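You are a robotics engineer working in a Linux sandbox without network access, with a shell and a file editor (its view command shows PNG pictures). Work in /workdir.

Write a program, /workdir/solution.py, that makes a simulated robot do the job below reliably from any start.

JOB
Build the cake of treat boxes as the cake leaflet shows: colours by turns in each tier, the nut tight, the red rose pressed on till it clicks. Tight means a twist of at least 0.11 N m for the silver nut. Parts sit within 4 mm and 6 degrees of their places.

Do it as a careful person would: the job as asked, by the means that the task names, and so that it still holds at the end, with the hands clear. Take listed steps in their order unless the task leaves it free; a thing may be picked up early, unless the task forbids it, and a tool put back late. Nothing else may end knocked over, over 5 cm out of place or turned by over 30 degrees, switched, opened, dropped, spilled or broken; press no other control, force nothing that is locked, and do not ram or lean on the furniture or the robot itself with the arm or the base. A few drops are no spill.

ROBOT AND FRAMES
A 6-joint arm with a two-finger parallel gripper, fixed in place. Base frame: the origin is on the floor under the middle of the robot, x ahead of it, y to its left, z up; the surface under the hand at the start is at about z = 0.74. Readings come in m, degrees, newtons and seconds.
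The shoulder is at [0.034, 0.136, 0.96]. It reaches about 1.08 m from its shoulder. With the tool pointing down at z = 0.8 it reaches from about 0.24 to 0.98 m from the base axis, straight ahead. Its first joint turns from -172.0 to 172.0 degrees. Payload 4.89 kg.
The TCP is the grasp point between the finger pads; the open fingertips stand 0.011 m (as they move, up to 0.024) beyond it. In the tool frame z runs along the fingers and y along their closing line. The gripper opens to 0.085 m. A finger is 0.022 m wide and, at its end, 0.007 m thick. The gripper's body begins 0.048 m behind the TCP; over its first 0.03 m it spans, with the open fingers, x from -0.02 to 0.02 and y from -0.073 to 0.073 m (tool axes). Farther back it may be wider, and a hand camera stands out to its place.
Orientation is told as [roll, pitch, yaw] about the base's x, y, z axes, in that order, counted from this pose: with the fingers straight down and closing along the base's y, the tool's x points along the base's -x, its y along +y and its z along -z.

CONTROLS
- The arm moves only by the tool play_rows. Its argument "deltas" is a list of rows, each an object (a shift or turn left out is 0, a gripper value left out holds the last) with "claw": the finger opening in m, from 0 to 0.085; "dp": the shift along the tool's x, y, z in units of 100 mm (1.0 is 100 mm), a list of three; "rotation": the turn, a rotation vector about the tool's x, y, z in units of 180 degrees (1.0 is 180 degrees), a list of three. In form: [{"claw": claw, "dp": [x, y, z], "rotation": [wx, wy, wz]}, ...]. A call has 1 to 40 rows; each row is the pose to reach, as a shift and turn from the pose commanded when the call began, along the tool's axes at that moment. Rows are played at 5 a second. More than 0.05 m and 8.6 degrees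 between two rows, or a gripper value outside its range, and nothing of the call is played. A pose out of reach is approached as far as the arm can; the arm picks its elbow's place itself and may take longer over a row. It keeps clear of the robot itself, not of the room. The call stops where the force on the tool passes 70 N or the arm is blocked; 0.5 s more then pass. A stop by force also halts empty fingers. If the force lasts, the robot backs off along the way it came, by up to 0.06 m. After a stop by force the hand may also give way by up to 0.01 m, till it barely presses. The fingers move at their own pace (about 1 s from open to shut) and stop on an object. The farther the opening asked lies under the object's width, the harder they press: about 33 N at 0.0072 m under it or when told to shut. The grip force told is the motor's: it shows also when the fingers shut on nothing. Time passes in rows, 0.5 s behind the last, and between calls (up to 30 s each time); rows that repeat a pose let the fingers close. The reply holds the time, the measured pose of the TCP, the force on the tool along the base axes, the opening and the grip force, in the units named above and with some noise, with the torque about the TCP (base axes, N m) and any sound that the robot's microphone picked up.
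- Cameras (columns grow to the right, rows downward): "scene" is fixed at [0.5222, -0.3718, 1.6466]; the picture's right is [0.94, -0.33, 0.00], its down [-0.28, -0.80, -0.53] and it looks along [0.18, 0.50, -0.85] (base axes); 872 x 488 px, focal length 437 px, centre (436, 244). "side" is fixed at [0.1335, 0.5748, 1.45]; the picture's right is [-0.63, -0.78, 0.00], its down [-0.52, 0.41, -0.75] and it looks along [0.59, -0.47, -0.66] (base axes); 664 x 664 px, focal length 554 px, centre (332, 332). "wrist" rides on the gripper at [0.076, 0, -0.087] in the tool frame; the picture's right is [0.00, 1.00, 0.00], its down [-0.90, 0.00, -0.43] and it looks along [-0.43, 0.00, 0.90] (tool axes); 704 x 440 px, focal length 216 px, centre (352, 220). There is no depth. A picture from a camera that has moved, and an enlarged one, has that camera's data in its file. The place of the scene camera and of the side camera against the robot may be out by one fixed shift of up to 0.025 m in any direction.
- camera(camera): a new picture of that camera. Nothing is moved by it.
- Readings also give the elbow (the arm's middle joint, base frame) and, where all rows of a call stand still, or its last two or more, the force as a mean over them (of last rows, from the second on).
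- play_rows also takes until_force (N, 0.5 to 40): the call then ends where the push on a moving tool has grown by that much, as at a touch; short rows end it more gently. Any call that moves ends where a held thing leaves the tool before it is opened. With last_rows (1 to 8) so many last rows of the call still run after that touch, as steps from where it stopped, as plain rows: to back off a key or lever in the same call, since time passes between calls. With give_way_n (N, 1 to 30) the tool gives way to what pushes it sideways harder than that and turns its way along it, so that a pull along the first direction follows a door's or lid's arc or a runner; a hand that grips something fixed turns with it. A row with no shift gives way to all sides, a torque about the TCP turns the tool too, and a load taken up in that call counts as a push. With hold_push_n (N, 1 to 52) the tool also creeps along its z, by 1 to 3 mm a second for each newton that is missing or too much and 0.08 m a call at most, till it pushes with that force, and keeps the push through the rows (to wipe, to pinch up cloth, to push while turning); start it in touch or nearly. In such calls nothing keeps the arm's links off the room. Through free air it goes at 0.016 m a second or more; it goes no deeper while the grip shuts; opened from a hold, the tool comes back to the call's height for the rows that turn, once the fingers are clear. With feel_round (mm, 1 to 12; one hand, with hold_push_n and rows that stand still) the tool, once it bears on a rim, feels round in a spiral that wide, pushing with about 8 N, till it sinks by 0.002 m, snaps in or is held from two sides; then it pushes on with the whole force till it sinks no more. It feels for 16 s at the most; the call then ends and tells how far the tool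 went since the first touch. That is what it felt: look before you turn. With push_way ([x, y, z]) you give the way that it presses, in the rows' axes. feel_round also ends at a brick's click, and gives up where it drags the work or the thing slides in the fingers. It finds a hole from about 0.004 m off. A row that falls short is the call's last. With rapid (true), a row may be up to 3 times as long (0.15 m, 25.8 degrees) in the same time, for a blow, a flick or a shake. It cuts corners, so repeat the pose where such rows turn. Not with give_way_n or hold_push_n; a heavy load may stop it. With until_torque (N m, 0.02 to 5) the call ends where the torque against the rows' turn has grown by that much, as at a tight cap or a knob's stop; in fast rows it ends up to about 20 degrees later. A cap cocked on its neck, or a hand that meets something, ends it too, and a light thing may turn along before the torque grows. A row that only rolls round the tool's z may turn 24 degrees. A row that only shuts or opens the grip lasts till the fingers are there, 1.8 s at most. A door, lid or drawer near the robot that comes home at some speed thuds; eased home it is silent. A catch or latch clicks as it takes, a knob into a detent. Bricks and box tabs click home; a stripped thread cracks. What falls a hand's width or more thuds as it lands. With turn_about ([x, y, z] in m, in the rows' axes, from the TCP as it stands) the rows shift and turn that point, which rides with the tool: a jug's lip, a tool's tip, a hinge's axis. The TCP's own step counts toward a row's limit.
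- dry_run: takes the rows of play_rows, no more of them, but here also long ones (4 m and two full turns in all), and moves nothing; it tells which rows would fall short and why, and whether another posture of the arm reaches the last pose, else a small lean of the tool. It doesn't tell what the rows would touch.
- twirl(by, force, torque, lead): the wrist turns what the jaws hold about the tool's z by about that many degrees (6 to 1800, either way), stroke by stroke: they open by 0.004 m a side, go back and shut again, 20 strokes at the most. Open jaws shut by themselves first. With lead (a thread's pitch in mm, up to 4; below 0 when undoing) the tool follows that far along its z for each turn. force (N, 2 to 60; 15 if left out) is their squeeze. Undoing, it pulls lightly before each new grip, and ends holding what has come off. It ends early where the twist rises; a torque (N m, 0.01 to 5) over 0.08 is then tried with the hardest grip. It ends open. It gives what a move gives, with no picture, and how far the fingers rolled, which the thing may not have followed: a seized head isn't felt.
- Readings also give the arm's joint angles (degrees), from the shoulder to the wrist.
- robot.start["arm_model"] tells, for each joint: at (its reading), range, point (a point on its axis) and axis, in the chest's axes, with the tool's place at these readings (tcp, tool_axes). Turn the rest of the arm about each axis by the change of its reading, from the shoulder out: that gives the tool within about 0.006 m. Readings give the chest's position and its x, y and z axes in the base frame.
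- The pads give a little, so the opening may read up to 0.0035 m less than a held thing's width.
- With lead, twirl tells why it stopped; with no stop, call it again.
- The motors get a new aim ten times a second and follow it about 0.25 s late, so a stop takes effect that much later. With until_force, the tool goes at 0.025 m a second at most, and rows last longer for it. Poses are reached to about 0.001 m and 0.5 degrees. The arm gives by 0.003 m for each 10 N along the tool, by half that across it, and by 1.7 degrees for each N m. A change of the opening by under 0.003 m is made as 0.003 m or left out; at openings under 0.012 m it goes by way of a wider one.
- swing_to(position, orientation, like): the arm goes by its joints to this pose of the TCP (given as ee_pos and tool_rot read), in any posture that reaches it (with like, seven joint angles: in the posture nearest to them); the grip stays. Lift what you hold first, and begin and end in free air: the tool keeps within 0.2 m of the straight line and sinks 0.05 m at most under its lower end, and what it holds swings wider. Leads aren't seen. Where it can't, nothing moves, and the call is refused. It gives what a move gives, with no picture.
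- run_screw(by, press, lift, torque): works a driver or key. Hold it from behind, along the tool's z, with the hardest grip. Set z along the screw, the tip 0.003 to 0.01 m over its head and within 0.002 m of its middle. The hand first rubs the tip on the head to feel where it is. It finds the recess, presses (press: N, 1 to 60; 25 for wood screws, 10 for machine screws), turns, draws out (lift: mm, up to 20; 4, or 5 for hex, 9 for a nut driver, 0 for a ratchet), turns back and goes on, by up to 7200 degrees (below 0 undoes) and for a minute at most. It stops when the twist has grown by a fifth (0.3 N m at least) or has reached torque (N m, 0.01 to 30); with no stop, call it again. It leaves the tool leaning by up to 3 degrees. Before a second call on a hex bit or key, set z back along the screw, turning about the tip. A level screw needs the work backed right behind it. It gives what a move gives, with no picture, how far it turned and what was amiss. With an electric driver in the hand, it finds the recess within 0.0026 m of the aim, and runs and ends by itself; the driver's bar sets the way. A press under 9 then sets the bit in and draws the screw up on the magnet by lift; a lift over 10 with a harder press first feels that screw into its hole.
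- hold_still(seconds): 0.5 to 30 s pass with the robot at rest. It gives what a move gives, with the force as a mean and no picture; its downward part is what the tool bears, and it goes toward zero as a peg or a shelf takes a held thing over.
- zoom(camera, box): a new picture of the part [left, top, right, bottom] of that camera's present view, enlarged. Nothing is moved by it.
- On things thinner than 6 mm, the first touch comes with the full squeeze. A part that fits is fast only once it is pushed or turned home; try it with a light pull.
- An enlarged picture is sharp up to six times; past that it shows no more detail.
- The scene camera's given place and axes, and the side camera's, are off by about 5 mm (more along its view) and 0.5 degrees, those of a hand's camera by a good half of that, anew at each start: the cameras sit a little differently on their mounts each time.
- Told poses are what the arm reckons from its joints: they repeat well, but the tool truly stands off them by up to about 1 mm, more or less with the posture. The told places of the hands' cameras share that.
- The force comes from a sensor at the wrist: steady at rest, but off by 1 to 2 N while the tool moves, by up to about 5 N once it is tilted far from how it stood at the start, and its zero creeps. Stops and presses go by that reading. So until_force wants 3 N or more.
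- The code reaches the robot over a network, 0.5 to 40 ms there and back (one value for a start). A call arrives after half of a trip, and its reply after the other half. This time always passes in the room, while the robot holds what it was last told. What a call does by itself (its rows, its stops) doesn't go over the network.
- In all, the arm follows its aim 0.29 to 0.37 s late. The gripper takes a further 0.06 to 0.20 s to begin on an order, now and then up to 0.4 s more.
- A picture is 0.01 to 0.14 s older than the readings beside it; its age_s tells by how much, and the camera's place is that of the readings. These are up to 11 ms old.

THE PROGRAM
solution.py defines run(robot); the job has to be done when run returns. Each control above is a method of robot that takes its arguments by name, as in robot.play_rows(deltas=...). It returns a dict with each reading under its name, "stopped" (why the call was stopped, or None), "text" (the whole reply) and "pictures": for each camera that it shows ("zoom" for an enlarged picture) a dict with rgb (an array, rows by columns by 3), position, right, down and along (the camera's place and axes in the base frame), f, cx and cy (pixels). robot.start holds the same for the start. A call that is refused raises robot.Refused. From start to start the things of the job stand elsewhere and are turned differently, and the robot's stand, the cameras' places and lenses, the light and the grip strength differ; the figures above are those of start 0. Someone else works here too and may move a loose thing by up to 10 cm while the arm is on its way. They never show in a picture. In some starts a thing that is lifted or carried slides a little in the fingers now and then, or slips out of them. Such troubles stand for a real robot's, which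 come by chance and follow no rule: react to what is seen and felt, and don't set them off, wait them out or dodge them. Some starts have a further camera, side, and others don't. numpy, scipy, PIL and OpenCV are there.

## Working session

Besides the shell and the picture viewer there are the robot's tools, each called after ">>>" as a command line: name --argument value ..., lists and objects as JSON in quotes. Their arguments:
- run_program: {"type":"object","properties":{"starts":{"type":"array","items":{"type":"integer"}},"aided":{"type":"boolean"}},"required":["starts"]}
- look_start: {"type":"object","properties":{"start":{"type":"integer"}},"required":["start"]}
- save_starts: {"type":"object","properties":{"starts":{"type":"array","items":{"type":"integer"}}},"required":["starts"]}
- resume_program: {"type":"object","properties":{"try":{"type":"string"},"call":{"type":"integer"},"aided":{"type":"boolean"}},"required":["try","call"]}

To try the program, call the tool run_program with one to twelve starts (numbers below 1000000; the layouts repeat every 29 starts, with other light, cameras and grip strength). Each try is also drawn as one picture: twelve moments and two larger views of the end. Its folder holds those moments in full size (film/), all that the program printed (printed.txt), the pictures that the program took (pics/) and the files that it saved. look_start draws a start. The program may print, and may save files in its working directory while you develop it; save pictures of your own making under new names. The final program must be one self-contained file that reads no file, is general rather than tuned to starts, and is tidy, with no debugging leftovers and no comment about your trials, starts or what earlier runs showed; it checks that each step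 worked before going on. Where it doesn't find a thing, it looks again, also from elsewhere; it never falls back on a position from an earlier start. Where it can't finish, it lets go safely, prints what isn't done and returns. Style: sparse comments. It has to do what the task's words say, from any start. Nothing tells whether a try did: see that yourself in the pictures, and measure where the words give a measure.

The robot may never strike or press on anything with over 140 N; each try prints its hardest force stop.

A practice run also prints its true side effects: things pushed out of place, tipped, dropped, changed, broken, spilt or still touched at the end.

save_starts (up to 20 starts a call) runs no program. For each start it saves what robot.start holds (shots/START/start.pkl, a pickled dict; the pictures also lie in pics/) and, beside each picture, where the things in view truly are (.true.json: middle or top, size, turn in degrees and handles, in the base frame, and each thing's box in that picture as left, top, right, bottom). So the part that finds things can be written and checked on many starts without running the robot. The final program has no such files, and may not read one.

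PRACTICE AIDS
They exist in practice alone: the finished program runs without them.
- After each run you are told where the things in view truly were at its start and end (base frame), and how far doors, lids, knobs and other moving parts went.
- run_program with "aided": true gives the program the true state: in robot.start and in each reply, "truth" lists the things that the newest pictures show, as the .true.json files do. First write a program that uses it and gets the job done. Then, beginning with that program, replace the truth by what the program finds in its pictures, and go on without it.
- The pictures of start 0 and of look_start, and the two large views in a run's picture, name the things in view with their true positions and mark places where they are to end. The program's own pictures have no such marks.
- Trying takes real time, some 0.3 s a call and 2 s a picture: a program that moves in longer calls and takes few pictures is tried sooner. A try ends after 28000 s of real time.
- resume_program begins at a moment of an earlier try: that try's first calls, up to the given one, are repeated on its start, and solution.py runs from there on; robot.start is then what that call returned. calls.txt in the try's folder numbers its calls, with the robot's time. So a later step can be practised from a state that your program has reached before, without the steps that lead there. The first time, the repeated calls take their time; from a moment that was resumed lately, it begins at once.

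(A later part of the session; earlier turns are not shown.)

```bash
cd /workdir && cat dev/p2_vis.py
```

```text
# ---------------------------------------------------------------- seeing

MOUNT = frame([76.3 * MM, 0.15 * MM, -86.8 * MM], rot(90 * DEG * Z) @ rot(-25.5 * DEG * X))  # camera in the tool frame
CELL = 1 * MM  # a pixel of a plan
BINS = 8  # edge directions in a plan


def fingertip(opening):
    """How far the fingertips stand beyond the TCP."""
    return np.interp(opening, [0, 0.018, 0.03, 0.05, 0.07, 0.085], [0.024, 0.0243, 0.0235, 0.0212, 0.0163, 0.0111])


def hand_boxes(opening):
    """The fingers and the palm as ranges of x, y and z in the tool frame."""
    tip, y = fingertip(opening), opening / 2
    finger = [((-0.011, 0.011), (y, y + 0.007), (tip - 0.038, tip)),
              ((-0.011, 0.011), (y + 0.005, y + 0.014), (tip - 0.04, tip - 0.013)),
              ((-0.018, 0.018), (y, y + 0.03), (-0.08, tip - 0.04))]
    palm = ((-0.02, 0.02), (-0.07, 0.07), (-0.08, -0.045))
    return finger + [(x, (-far, -near), z) for x, (near, far), z in finger] + [palm]


@functools.cache
def hand_points(millimetres):
    """Points on the surface of the hand and its camera at this opening."""
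    body, camera = ((-0.04, 0.04), (-0.04, 0.04), (-0.29, -0.078)), ((0.04, 0.095), (-0.025, 0.025), (-0.125, -0.072))
    points = []
    for box in np.array(hand_boxes(millimetres * MM) + [body, camera]):
        step = 4 * MM if box[2, 1] > 0 else 10 * MM
        cloud = np.array(list(itertools.product(*[np.linspace(a, b, 2 + int((b - a) / step)) for a, b in box])))
        points.append(cloud[((cloud == box[:, 0]) | (cloud == box[:, 1])).any(1)])
    return np.vstack(points)


def chroma(logs):
    return logs[..., [0, 2]] - logs[..., 1:2]


def likeness(colour, tints):
    """How well these chroma values, counted from the mat's, suit a colour: 0 to 1."""
    low, high = np.array(COLOURS[colour], np.float32).reshape(2, 2).T
    off = np.maximum(np.maximum(low - tints, tints - high), 0)
    return np.exp(-0.5 * (off ** 2).sum(-1) / 0.035 ** 2)


def sample(image, uv):
    uv = uv.astype(np.float32)
    return cv2.remap(image, uv[..., 0], uv[..., 1], cv2.INTER_LINEAR)


class Lens:
    """What is known of the hand camera: its error on the mount and the colour in which it shows the mat."""

    def __init__(self):
        self.error = np.eye(4)
        self.mat = np.zeros(2, np.float32)


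class View:
    """A picture of the hand camera."""

    def __init__(self, picture, opening, lens):
        self.lens, self.f = lens, picture["f"]
        self.centre = np.array([picture["cx"], picture["cy"]]) - 0.5
        axes = np.array([picture["right"], picture["down"], picture["along"]]).T
        self.tool = frame(picture["position"], rot(rotvec(axes))) @ inv(MOUNT)
        self.logs = np.log(cv2.GaussianBlur(np.asarray(picture["rgb"], np.float32), (0, 0), 0.8) + 8)
        self.clear = np.zeros(self.logs.shape[:2], np.float32)
        self.clear[4:-4, 4:-4] = 1
        for box in hand_boxes(opening):
            corners = apply(self.tool, np.array(list(itertools.product(*box))))
            hull = cv2.convexHull(self.project(corners).clip(-9999, 9999).astype(np.int32))
            cv2.fillConvexPoly(self.clear, hull, 0)
            cv2.polylines(self.clear, [hull], True, 0, 1 + int(self.f / 60))

    @property
    def camera(self):
        return self.tool @ self.lens.error @ MOUNT

    @property
    def eye(self):
        return self.camera[:3, 3]

    def pixels(self, points):
        return points[..., :2] / np.maximum(points[..., 2:], 1e-3) * self.f + self.centre

    def project(self, points):
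        return self.pixels(apply(inv(self.camera), points))

    def on_level(self, uv, z):
        rays = np.c_[(uv - self.centre) / self.f, np.ones(len(uv))] @ self.camera[:3, :3].T
        return self.eye + rays * (z - self.eye[2]) / np.minimum(rays[:, 2:], -0.05)

    def shows(self, points, others=()):
        shown = sample(self.clear, self.project(points)[None])[0] > 0.99
        for other in others:
            back = inv(other.pose)
            shown &= ~other.kind.hides(apply(back, points), apply(back, self.eye))
        return shown

    def masked(self):
        """The same view, showing only where the mat is."""
        other = copy.copy(self)
        other.logs = np.dstack([4.8 - likeness("mat", cv2.GaussianBlur(chroma(self.logs), (0, 0), 1) - self.lens.mat)] * 3)
        return other

    def crossings(self, uv, normals, reach):
        """The picture's edges along these normals: offsets in pixels and strengths from 0 to 1."""
        steps = np.arange(-reach - 2, reach + 3)
        line = uv[:, None] + normals[:, None] * steps[:, None]
        tangents = (normals[:, ::-1] * [1, -1])[:, None]
        profile = sum(sample(self.logs, line + k * tangents) for k in (-1.5, 0, 1.5)) / 3
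        # Halfway between the logarithm and plain brightness, so that blur shifts an edge little.
        slope = norm(profile[:, 2:] - profile[:, :-2], axis=2) * np.exp(0.7 * (profile[:, 1:-1].mean(2) - 4.8))
        before, peak, after = slope[:, :-2], slope[:, 1:-1], slope[:, 2:]
        is_peak = (peak >= before) & (peak > after) & (sample(self.clear, line[:, 2:-2]) > 0.99)
        offsets = steps[2:-2] + is_peak * 0.5 * (before - after) / np.minimum(before - 2 * peak + after, -1e-9)
        return offsets, is_peak * peak ** 2 / (peak ** 2 + 0.07 ** 2)


def seen_edges(kind, pose, view, others=()):
    """The part's edges that a view shows, with their pixels and normals."""
    points, tangents, weights = kind.edges(apply(inv(pose), view.eye))
    if len(points):
        shown = view.shows(apply(pose, points), others)
        points, tangents, weights = points[shown], tangents[shown], weights[shown]
    uv = view.project(apply(pose, points))
    run = view.project(apply(pose, points + 1e-4 * tangents)) - uv
    return points, weights, uv, run[:, ::-1] * [1, -1] / (norm(run, axis=1, keepdims=True) + 1e-12)


def solve(kind, views, state, spread, reach, others=()):
    """Fits the numbers x for which state(x), a part's pose and the camera's error, lays its edges on the pictures'.

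    spread is the doubt in each number beforehand, reach how far off an edge may lie.
    """
    x = np.zeros(len(spread))
    for blur in (reach, max(reach / 3, 0.5 * MM), 0.4 * MM):
        pose, error = state(x)
        nudged = [state(x + 1e-5 * e) for e in np.eye(len(x))]
        rows = []
        for view in views:
            view.lens.error = error
            points, weights, uv, normals = seen_edges(kind, pose, view, others)
            if len(points) < 8:
                continue
            pixel = norm(apply(pose, kind.middle) - view.eye) / view.f
            moved = np.array([view.pixels(apply(inv(view.tool @ e @ MOUNT) @ T, points)) for T, e in nudged])
            slopes = ((moved - uv) * normals).sum(2).T * pixel / 1e-5
            offsets, strengths = view.crossings(uv, normals, int(np.ceil(2.2 * blur / pixel)) + 2)
            trust = weights / max(weights.sum(), 40) / (0.06 * MM + 0.1 * pixel) ** 2
            rows.append((slopes, offsets * pixel, strengths, trust, pixel))
        change = np.zeros(len(x))
        for width in blur * 0.8 ** np.arange(6):
            lhs, rhs = np.diag(spread ** -2.0), -x / spread ** 2
            for slopes, offsets, strengths, trust, pixel in rows:
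                near = strengths * np.exp(-0.5 * ((offsets - (slopes @ change)[:, None]) / max(width, 0.8 * pixel)) ** 2)
                total = near.sum(1) + 1e-9
                weighted = slopes.T * trust * total / (total + 0.2)
                lhs, rhs = lhs + weighted @ slopes, rhs + weighted @ ((near * offsets).sum(1) / total)
            change = np.linalg.solve(lhs, rhs)
        x = x + change
    pose, error = state(x)
    for view in views:
        view.lens.error = error
    return pose


def fit(kind, pose, views, shift=3 * MM, rise=2 * MM, lean=5 * DEG, spin=10 * DEG, reach=2 * MM, others=()):
    """The pose near this one that suits the views best."""
    middle = apply(pose, kind.middle)
    error = views[0].lens.error

    def state(x):
        return frame(middle + x[:3], rot(x[3:])) @ shifted(pose, -middle), error

    return solve(kind, views, state, np.array([shift, shift, rise, lean, lean, spin]), reach, others)


def agreement(kind, pose, views, others=()):
    """How far the views bear out the part's edges and its colours at this pose, each from 0 to 1."""
    edges, weight, colours = 0.0, 0.0, {}
    for view in views:
        points, weights, uv, normals = seen_edges(kind, pose, view, others)
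        if len(points) < 8:
            continue
        pixel = norm(apply(pose, kind.middle) - view.eye) / view.f
        slack = max(0.9, (0.8 if kind is ROSE else 0.45) * MM / pixel)
        offsets, strengths = view.crossings(uv, normals, int(2 * slack) + 2)
        edges += weights @ (np.sqrt(strengths) * np.exp(-0.5 * (offsets / slack) ** 4)).max(1)
        weight += weights.sum()
        for colour, spots in kind.colours(apply(inv(pose), view.eye)).items():
            spots = apply(pose, spots)
            tints = chroma(sample(view.logs, view.project(spots)[None])[0]) - view.lens.mat
            colours.setdefault(colour, []).extend(likeness(colour, tints)[view.shows(spots, others)])
    means = [np.mean(values) for values in colours.values() if len(values)]
    return edges / max(weight, 15), np.prod(np.add(means, 0.02)) ** (1 / len(means)) if means else 0.0


class Plan:
    """A view redrawn as seen from straight above, for trying many poses at once."""

    def __init__(self, view, low, high, level):
        self.view, self.low, self.level = view, np.asarray(low), level
        x, y = np.meshgrid(*[np.arange(a, b, CELL) for a, b in zip(low, high)], indexing="ij")
        uv = view.project(np.dstack([x, y, np.full_like(x, level)]))
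        shrink = CELL * view.f / norm(np.r_[np.add(low, high) / 2, level] - view.eye)
        logs = sample(cv2.GaussianBlur(view.logs, (0, 0), max(0.3, 0.45 * shrink)), uv)
        self.clear = cv2.erode((sample(view.clear, uv) > 0.99).astype(np.float32), np.ones((3, 3)), borderValue=0)
        self.tints = chroma(logs) - view.lens.mat
        bright = cv2.GaussianBlur(logs[..., 1], (0, 0), 1.5)
        paler = np.clip((bright - cv2.morphologyEx(bright, cv2.MORPH_OPEN, np.ones((55, 55)))) / 0.12 - 1, 0, 1)
        self.maps = {"green": likeness("green", self.tints) * paler * self.clear}
        dx, dy = np.gradient(logs, axis=(0, 1))
        slopes = [norm(dx * np.cos(a) + dy * np.sin(a), axis=2) for a in np.arange(BINS) * np.pi / BINS]
        edges = []
        for k in range(BINS):
            clean = np.maximum(slopes[k] - 1.2 * slopes[k - BINS // 2], 0).astype(np.float32)
            edges.append(cv2.GaussianBlur(clean ** 2 / (clean ** 2 + 0.04 ** 2) * self.clear, (0, 0), 0.9))
        self.edges = np.array(edges)

    def colour(self, name):
        if name not in self.maps:
            self.maps[name] = likeness(name, self.tints) * self.clear
        return self.maps[name]

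    def discount(self, things):
        """Blanks the colours that these known parts account for."""
        for thing in things:
            for name, solid in itertools.product(thing.kind.patches, thing.kind.solids):
                index = self.index(np.zeros((1, 2)), apply(thing.pose, solid.corners))[0]
                outline = cv2.convexHull(np.c_[np.divmod(index, self.clear.shape[1])[::-1]].astype(np.int32))
                cv2.fillConvexPoly(self.colour(name), outline, 0)

    def index(self, places, points):
        """The flat pixel indices of these points when they are shifted to each of the places."""
        eye = self.view.eye
        scale = ((eye[2] - self.level) / (eye[2] - points[:, 2]) / CELL).astype(np.float32)
        rest = ((eye[:2] - self.low) / CELL + points[:, :2] * scale[:, None] + 0.5).astype(np.float32)
        places = (places - eye[:2]).astype(np.float32)
        i, j = [(places[:, k, None] * scale + rest[:, k]).astype(np.int32).clip(0, self.clear.shape[k] - 1) for k in (0, 1)]
        return i * self.clear.shape[1] + j

    def propose(self, kind, places, rests, most):
        """The likeliest poses of a part with its middle over one of the places, lying as one of rests does."""
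        level = (apply(rests[0], kind.middle)[2] + apply(rests[0], kind.corners)[:, 2].max()) / 2
        for name, size in zip(kind.colours(apply(inv(rests[0]), 100 * Z)), (1, int(2 * kind.radius / CELL))):
            near = cv2.dilate(cv2.blur(self.colour(name), (7, 7)), np.ones((size + 12, size + 12)))
            places = places[near.ravel()[self.index(places, level * Z[None])[:, 0]] > 0.3]
        if not len(places):
            return []
        rests = [shifted(rest, -apply(rest, kind.middle) * [1, 1, 0]) for rest in rests]
        scores = np.zeros((len(rests), len(places)), np.float32)
        for score, rest in zip(scores, rests):
            eye = apply(inv(rest), 100 * Z)
            suits = [self.colour(name).ravel()[self.index(places, apply(rest, spots))].mean(1) + 0.02
                     for name, spots in kind.colours(eye).items()]
            suits = np.prod(suits, 0) ** (1 / max(len(suits), 1)) * np.ones(len(places))
            hopeful = suits > 0.35
            points, tangents, weights = kind.edges(eye)
            run = tangents @ rest[:3, :3].T
            bins = np.round((np.arctan2(run[:, 1], run[:, 0]) + np.pi / 2) / np.pi * BINS).astype(int) % BINS
            found = self.edges.ravel()[self.index(places[hopeful], apply(rest, points)) + bins * self.clear.size]
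            score[hopeful] = suits[hopeful] * (found @ weights) / weights.sum()
        proposals = []
        while len(proposals) < most and scores.max() > 0.12:
            k, n = np.unravel_index(scores.argmax(), scores.shape)
            proposals.append(Thing(kind, shifted(rests[k], [*places[n], 0]), scores[k, n]))
            scores[:, norm(places - places[n], axis=1) < 0.012 + 0.3 * kind.radius] = 0
        return proposals


def grid(low, high, step=2 * MM):
    return np.dstack(np.meshgrid(*[np.arange(a, b, step) for a, b in zip(low, high)])).reshape(-1, 2)


def resting(kind, level, tipped):
    """The poses of a part that is tipped so and rests on this level, at every turn about the vertical."""
    turns = np.arange(0, 360, 7.5) * DEG if kind.orbit or tipped[2, 2] ** 2 < 0.99 else [0]
    return [frame((level - (kind.corners @ tipped[2]).min()) * Z, rot(a * Z) @ tipped) for a in turns]


def usual_rests(kind, level):
    """A part's poses standing and lying, in groups."""
    if kind.orbit:
        sides = [rot(swing(-normal)).T for normal in kind.solids[0].normals[[0, -4]]]
    else:
        sides = [rot(90 * DEG * Y)] * (kind in (COLUMN, ROSE))
    return [resting(kind, level, tipped) for tipped in [np.eye(3), *sides]]


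def odd_rests(kind, level):
    """A part's poses at every tilt, in groups."""
    groups = []
    for lean in np.arange(0, 91 if kind in (COLUMN, NUT) else 181, 22.5 if kind.orbit else 15) * DEG:
        count = max(1, round(14 * np.sin(lean))) if kind.orbit else 1
        groups += [resting(kind, level, rot(lean * flat(2 * np.pi * k / count)))[::2] for k in range(count)]
    return groups


def overlap(thing, others):
    """Whether the part would fill room that one of the others takes up."""
    inner = np.vstack([solid.corners.mean(0) + 0.6 * (solid.corners[::5] - solid.corners.mean(0)) for solid in thing.kind.solids])
    inner = apply(thing.pose, inner)
    return any(other.distance(inner).min() < 0 for other in others if apart(other.pose, thing.pose) < 0.16)


def exposure(thing, views, others):
    """The share of the part that the others leave uncovered in the view that shows it best."""
    points = apply(thing.pose, thing.kind.surface[::4])
    return max(view.shows(points, others).mean() for view in views)


def search(kind, plans, places, groups, known, most, views=None, guesses=()):
    """The parts of this kind that the plans show over these places, the surest first."""
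    views = views or [plan.view for plan in plans]
    proposals = [thing for plan, rests in itertools.product(plans, groups) for thing in plan.propose(kind, places, rests, most)]
    proposals = (thing.pose for thing in sorted(proposals, key=lambda thing: -thing.score) if not overlap(thing, known))
    candidates = []
    for pose in [*guesses, *itertools.islice(proposals, 60)]:
        others = [other for other in known if apart(other.pose, pose) < 0.2]
        for lean, rise, reach in ((0.01 * DEG, 0.3 * MM, 1.5 * MM), (12 * DEG, 5 * MM, 4 * MM), (12 * DEG, 5 * MM, 2 * MM)):
            pose = fit(kind, pose, views, rise=rise, lean=lean, reach=reach, others=others)
            thing = Thing(kind, pose, np.prod(agreement(kind, pose, views, others)) - 0.2 * lean)
            thing.score *= min(1, exposure(thing, views, others) / 0.6)
            candidates.append(thing)
            if thing.score > 0.9:
                break
    found = []
    for thing in sorted(candidates, key=lambda thing: -thing.score):
        if not overlap(thing, known + found):
            found.append(thing)
    return found


def calibrate(pose, views, rise):
    """Finds the camera's error on its mount, and the large plate's pose, from views of the plate from several sides."""
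    spread = np.array([5 * MM, 5 * MM, rise] + [5 * MM] * 3 + [0.3 * DEG] * 3)
    for kind, seen, reach in ((OUTLINE, [view.masked() for view in views], 8 * MM), (STAND, views, 1 * MM)):
        camera = views[0].lens.error @ MOUNT
        pose = solve(kind, seen, lambda x: (shifted(pose, x[:3]), camera @ frame(x[3:6], rot(x[6:])) @ inv(MOUNT)),
                     spread, reach)
    return pose
```

```bash
cd /workdir && cat dev/p3_arm.py dev/p4_bench.py dev/hook.py
```

```text
# ---------------------------------------------------------------- moving

DOWN = np.diag([-1.0, 1.0, -1.0])


def hand(heading=0.0, lean=0.0):
    """The tool's axes with the camera looking toward heading and the fingers leaning that way."""
    return rot(heading * Z) @ rot(-lean * Y) @ DOWN


def heading_of(T):
    return yaw(frame(R=T[:3, :3] @ DOWN))


class Trouble(Exception):
    """A step did not go as planned."""


class Arm:
    def __init__(self, robot):
        self.robot, self.lens = robot, Lens()
        self.biases = [np.zeros(6)]  # the hand camera's account of the tool's pose less the readings'
        self.read(robot.start)
        model = robot.start["arm_model"]
        joints = np.array(model["point"]) + robot.start["chest position"]
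        across = np.array(model["axis"][1])
        links = np.diff(joints[[1, 3, 4]], axis=0)
        self.base = np.r_[joints[0, :2], joints[1, 2]]
        self.span = norm(links - np.outer(links @ across, across), axis=1).sum()
        self.offset = (joints[5] - self.base) @ across
        self.wrist = norm(np.cross(joints[6] - joints[5], self.pose[:3, 2]))
        self.length = (self.pose[:3, 3] - joints[5]) @ self.pose[:3, 2]

    def read(self, reply):
        self.told = frame(reply["ee_pos"], Rotation.from_euler("xyz", reply["tool_rot"], degrees=True).as_matrix() @ DOWN)
        bias = np.median(self.biases[-15:], 0)
        self.pose = frame(self.told[:3, 3] + bias[:3], rot(bias[3:]) @ self.told[:3, :3])
        self.opening = reply["width"]
        self.force = np.array(reply["contact_force"])
        self.heard = str(reply.get("heard", ""))
        return reply.get("stopped")

    def bearing(self, T):
        """The first joint's angle at this pose of the tool."""
        to = T[:3, 3] - self.length * T[:3, 2] - self.base
        return np.arctan2(to[1], to[0]) - np.arcsin(np.clip(self.offset / max(norm(to[:2]), 1e-6), -1, 1))

    def reaches(self, T, spare=0.012, roll=158 * DEG):
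        """Whether the arm gets there elbow up, within the wrist's range and with the wrist well above the table."""
        across = flat(self.bearing(T) + np.pi / 2)
        axis = np.cross(across, T[:3, 2])
        if norm(axis) < 0.35:
            return False
        axis /= norm(axis)
        joint = T[:3, 3] - self.length * T[:3, 2] + self.wrist * axis
        to = joint - self.base
        within = 0.22 < norm(to - (to @ across) * across) < self.span - spare
        return within and axis @ T[:3, 0] >= np.cos(roll) and joint[2] > 0.87

    def angles(self, T):
        """The tool's lean as a rotation vector, and its heading within the wrist's range."""
        bearing = self.bearing(T)
        return swing(-T[:3, 2]), bearing + wrap(heading_of(T) - bearing)

    def path(self, goals, step, start=None):
        poses = [self.pose if start is None else start]
        for goal in goals:
            start = poses[-1]
            (lean0, heading0), (lean1, heading1) = self.angles(start), self.angles(goal)
            tipping, turning = norm(lean1 - lean0), abs(heading1 - heading0)
            turn = np.hypot(tipping, turning) + 0.5 * min(tipping, turning)
            count = int(np.ceil(max(norm(goal[:3, 3] - start[:3, 3]) / step, turn / (7.5 * DEG), 1)))
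            for t in np.arange(1, count + 1) / count:
                R = rot(lean0 + t * (lean1 - lean0)) @ hand(heading0 + t * (heading1 - heading0))
                poses.append(frame(start[:3, 3] + t * (goal[:3, 3] - start[:3, 3]), R))
        return poses[1:]

    def play(self, poses, claw=None, **options):
        """Plays the poses in as many calls as they need; tells why the arm stopped, if it did."""
        while poses:
            rows = []
            for relative in inv(self.pose) @ np.array(poses[:40]):
                turn = rotvec(relative[:3, :3]) / np.pi
                if norm(turn) > 0.94:
                    break
                rows.append({"dp": (relative[:3, 3] * 10).tolist(), "rotation": turn.tolist()})
            if claw is not None:
                rows[0]["claw"] = float(claw)
            stopped = self.read(self.robot.play_rows(deltas=rows, **options))
            if stopped:
                return stopped
            poses, claw = poses[len(rows):], None

    def go(self, *goals, claw=None, step=0.04):
        """Moves through free air by way of the goals."""
        stopped = self.play(self.path(goals + goals[-1:], step), claw)
        if stopped:
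            raise Trouble(f"the arm was stopped: {stopped}")

    def feel(self, *goals, step=4 * MM, force=4):
        """Moves slowly by way of the goals; tells whether it got there without touching anything."""
        return not self.play(self.path(goals, step), until_force=force)

    def grip(self, opening):
        self.read(self.robot.play_rows(deltas=[{"claw": float(opening)}]))

    def look(self, points=None, margin=6 * MM):
        """A picture of the hand camera, enlarged to frame these points if there are any."""
        if points is None:
            picture = self.robot.camera(camera="wrist")["pictures"]["wrist"]
        else:
            whole = self.robot.start["pictures"]["wrist"]
            extent = np.array(whole["rgb"].shape[1::-1], float)
            at = apply(inv(self.pose @ self.lens.error @ MOUNT), np.atleast_2d(points))
            scale = whole["f"] / np.maximum(at[:, 2:], 0.03)
            low = ((at[:, :2] - margin) * scale + extent / 2).min(0).clip(0, extent)
            high = ((at[:, :2] + margin) * scale + extent / 2).max(0).clip(0, extent)
            half = extent / 2 * np.clip(((high - low) / extent).max(), 1 / 6, 1)
            centre = np.clip((low + high) / 2, half, extent - half)
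            box = [int(v) for v in np.r_[centre - half, centre + half]]
            picture = self.robot.zoom(camera="wrist", box=box)["pictures"]["zoom"]
        view = View(picture, self.opening, self.lens)
        self.biases.append(np.r_[view.tool[:3, 3] - self.told[:3, 3], rotvec(view.tool[:3, :3] @ self.told[:3, :3].T)])
        self.pose = view.tool
        return view

    def vantage(self, point, distance, heading=0.0, lean=0.0, ahead=0.0):
        """A pose whose camera sees the point from this distance, that angle ahead of the tool's axis."""
        outward = flat(self.bearing(frame(point, DOWN)) + np.pi / 2)
        for extra, turn in itertools.product(np.arange(0, 50, 5) * DEG, (0, 25 * DEG, -25 * DEG)):
            R = rot(-extra * outward) @ hand(heading + turn, lean)
            T = frame(point - R @ (MOUNT[:3, 3] + distance * np.array([-np.sin(ahead), 0, np.cos(ahead)])), R)
            if self.reaches(T, 0.02):
                return T
        raise Trouble("a place to look from is out of reach")


# ---------------------------------------------------------------- the bench

MAT_HEIGHT, MAT_THICKNESS = 0.75, 10 * MM
PARTS = (PLATE, PINK, BLUE, CREAM, GREEN, ROSE, COLUMN, NUT)  # the plainest to see come first
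OUTSET = 0.3 * MM  # boxes are set this far out from a tight fit
UPPER_FLOOR = FLOOR + COLUMN.height + SMALL_FLOOR
NUT_SEAT = FLOOR + COLUMN.height + PLATE.height

Place = collections.namedtuple("Place", "kind height angle", defaults=[0.0])
COLUMN_PLACE, PLATE_PLACE = Place(COLUMN, FLOOR), Place(PLATE, FLOOR + COLUMN.height)
NUT_PLACE, ROSE_PLACE = Place(NUT, NUT_SEAT + 6 * MM), Place(ROSE, ROD_TOP - 8 * MM)  # where they first come to rest
LOWER_TIER = [Place((PINK, BLUE)[k % 2], FLOOR, (45 + 45 * k) * DEG) for k in range(8)]
UPPER_TIER = [Place((GREEN, CREAM)[k % 2], UPPER_FLOOR, (30 + 60 * k) * DEG) for k in range(6)]


def mat_colour(view):
    """The chroma of the largest greenish area in a view."""
    tints = cv2.GaussianBlur(chroma(view.logs), (0, 0), 1)
    greenish = (view.clear > 0) & (view.logs[..., 1] > 4) & (tints[..., 0] < -0.05)
    count, labels, stats, _ = cv2.connectedComponentsWithStats(cv2.erode(greenish.astype(np.uint8), np.ones((3, 3))))
    return np.median(tints[labels == 1 + stats[1:, cv2.CC_STAT_AREA].argmax()], 0) if count > 1 else view.lens.mat


def mat_corners(views, stand):
    x, y = [stand[k, 3] + np.arange(-reach, reach, 2 * MM) for k, reach in enumerate((0.35, 0.55))]
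    points = np.dstack([*np.meshgrid(x, y, indexing="ij"), np.full((len(x), len(y)), stand[2, 3])])
    mat = np.zeros(points.shape[:2], bool)
    for view in views:
        uv = view.project(points)
        mat |= (likeness("mat", chroma(sample(view.logs, uv)) - view.lens.mat) > 0.5) & (sample(view.clear, uv) > 0.99)
    x, y = x[mat.sum(1) > 0.4 * mat.sum(1).max()], y[mat.sum(0) > 0.4 * mat.sum(0).max()]
    return np.array([x[0], y[0]]) - MM, np.array([x[-1], y[-1]]) + MM


class Bench:
    """What stands where: the mat, the cake so far and the loose parts."""

    def __init__(self, stand, low, high):
        self.stand, self.low, self.high, self.level = Thing(STAND, stand), low, high, stand[2, 3]
        self.built, self.loose, self.doubtful = {}, [], []
        batten = Kind("batten", [block((low[0], high[0]), (-0.01, 0.01), (-0.01, 0.015))], {})
        leaflet = Kind("leaflet", [block((0, 0.2), (-0.22, 0.22), (-0.1, 0))], {})
        self.leaflet = Thing(leaflet, frame([high[0], stand[1, 3], self.level - 0.015], rot(-50 * DEG * Y)))
        self.fixed = [self.leaflet] + [Thing(batten, frame([0, y, self.level])) for y in (low[1] - 0.01, high[1] + 0.01)]

    def things(self, but=None):
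        return [thing for thing in [self.stand, *self.built.values(), *self.loose] if thing is not but]

    def on_mat(self, points, margin=0.0):
        return ((points[..., :2] > self.low + margin) & (points[..., :2] < self.high - margin)).all(-1)

    def clearance(self, points, but=None, enough=0.012):
        """How far these points stay from everything; below zero where they come too near the ground."""
        if (points[:, 2] - self.level + MAT_THICKNESS * ~self.on_mat(points)).min() < 0.8 * MM:
            return -1.0
        gap = enough
        for thing in self.things(but) + self.fixed:
            near = points[norm(points - thing.middle, axis=1) < thing.kind.radius + gap]
            if len(near):
                gap = min(gap, thing.distance(near).min())
        return gap

    def pose(self, place, rise=0.0, out=0.0):
        """The pose of a part in its place in the cake, or that far above and outside it."""
        radius = place.kind.orbit + OUTSET + out if place.kind.orbit else 0.0
        plate = self.built[PLATE_PLACE] if place in UPPER_TIER else self.stand
        at = np.r_[plate.pose[:2, 3], self.level + place.height + rise] + radius * flat(place.angle)
        return frame(at, rot(place.angle * Z))

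    def misfit(self, place, pose):
        """How far the farthest corner of a part at this pose is from where it belongs."""
        goal = self.pose(place)
        if not place.kind.orbit:
            goal = goal @ frame(R=rot(yaw(pose) * Z))
        return norm(apply(pose, place.kind.corners) - apply(goal, place.kind.corners), axis=1).max()

    def missing(self, kind):
        return kind.count - sum(thing.kind is kind for thing in self.things())

    def berths(self, places, rise):
        """Those of the places where a part could rest this far above the mat, on the ground or on other things."""
        points = np.c_[places, np.full(len(places), self.level + rise + 6 * MM)]
        gap = np.full(len(places), np.inf)
        for thing in self.things() + [self.leaflet]:
            near = norm(points - thing.middle, axis=1) < thing.kind.radius + 0.02
            gap[near] = np.minimum(gap[near], thing.distance(points[near]))
        return places[(gap > 0) & ((gap < 0.02) | (rise <= 0)) & (self.leaflet.distance(points) > 0.02 * (rise > 0))]

    def adopt(self, found, least):
        """Lists the surest of these as loose parts, as far as any are missing."""
        found.sort(key=lambda thing: -thing.score)
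        for thing in found:
            if thing.score > least and self.missing(thing.kind) > 0 and not overlap(thing, self.things()):
                self.loose.append(thing)

    def take_stock(self, views, dropped=False):
        """Adds to the loose parts those that the views show: first those that rest flat, then any that have tumbled."""
        low, high = self.low - [0.11, 0.04], self.high + [0.04, 0.04]
        places, plans, found = grid(low, high), [], {kind: [] for kind in PARTS}
        for view in views:
            middle = view.on_level(np.array(view.clear.shape[::-1])[None] / 2, self.level)[0, :2]
            plans.append(Plan(view, np.maximum(low, middle - 0.22), np.minimum(high, middle + 0.22), self.level + 0.03))
        passes = [(usual_rests, 0), (odd_rests, -0.005)] + [(odd_rests, rise) for rise in (0.025, 0.05, 0.075, 0.1)] * dropped
        for rests, rise in passes:
            for kind in PARTS:
                if self.missing(kind) > 0:
                    found[kind] += search(kind, plans, self.berths(places, rise), rests(kind, self.level + rise),
                                          self.things(), self.missing(kind) + 2)
                    self.adopt(found[kind], 0.6)
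            for plan in plans:
                plan.discount(self.things())
        self.doubtful = []
        for kind in PARTS:
            self.adopt(found[kind], 0.35)
            self.doubtful += [thing for thing in found[kind] if thing.score > 0.2 and not overlap(thing, self.things())][:3]


import pickle as _pickle, time as _time, traceback as _tb
np.set_printoptions(precision=2, suppress=True, linewidth=200)
Thing.__repr__ = lambda t: "<%s %s yaw %.0f tilt %.0f s %.2f>" % (t.kind.name, (t.pose[:3, 3] / MM).round(1), yaw(t.pose) / DEG, tilt(t.pose) / DEG, t.score)
_snaps = []
_spy = None
def note(*a):
    print("[%d %.0fs]" % (len(_spy._log) - 1, _spy._clock), *a)
def snap(view, things):
    _snaps.append((_spy._last_pic, view.lens.error.copy(), [(t.kind.name, t.pose.copy()) for t in things]))
class _Spy:
    def __init__(s, robot):
        s._r = robot; s.start = robot.start; s.Refused = robot.Refused; s._log = [("start", {}, s._pack(robot.start))]; s._clock = 0; s._last_pic = 0
    def _pack(s, r):
        r = dict(r)
        if "pictures" in r:
            r["pictures"] = {k: {a: (cv2.imencode(".png", b)[1] if a == "rgb" else b) for a, b in v.items()} for k, v in r["pictures"].items() if k in ("wrist", "zoom")}
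        return r
    def __getattr__(s, name):
        fn = getattr(s._r, name)
        def call(**kw):
            r = fn(**kw); s._log.append((name, kw, s._pack(r))); s._clock = r.get("clock", s._clock)
            if r.get("pictures"): s._last_pic = len(s._log) - 1
            if r.get("stopped") and "as much as was asked" not in r["stopped"]: note("STOPPED", name, r["stopped"], r.get("ee_pos"), r.get("width"))
            if r.get("heard"): note("SOUND", r["heard"])
            return r
        return call
_run = run
def run(robot):
    global _spy
    import sys; sys.stdout = open("out.txt", "w", buffering=1)
    _spy = _Spy(robot); t = _time.process_time()
    try:
        _run(_spy)
    except BaseException:
        print(_tb.format_exc())
    finally:
        note("end, cpu %.0f" % (_time.process_time() - t))
        _pickle.dump(_spy._log, open("log.pkl", "wb")); _pickle.dump(_snaps, open("snaps.pkl", "wb"))
```

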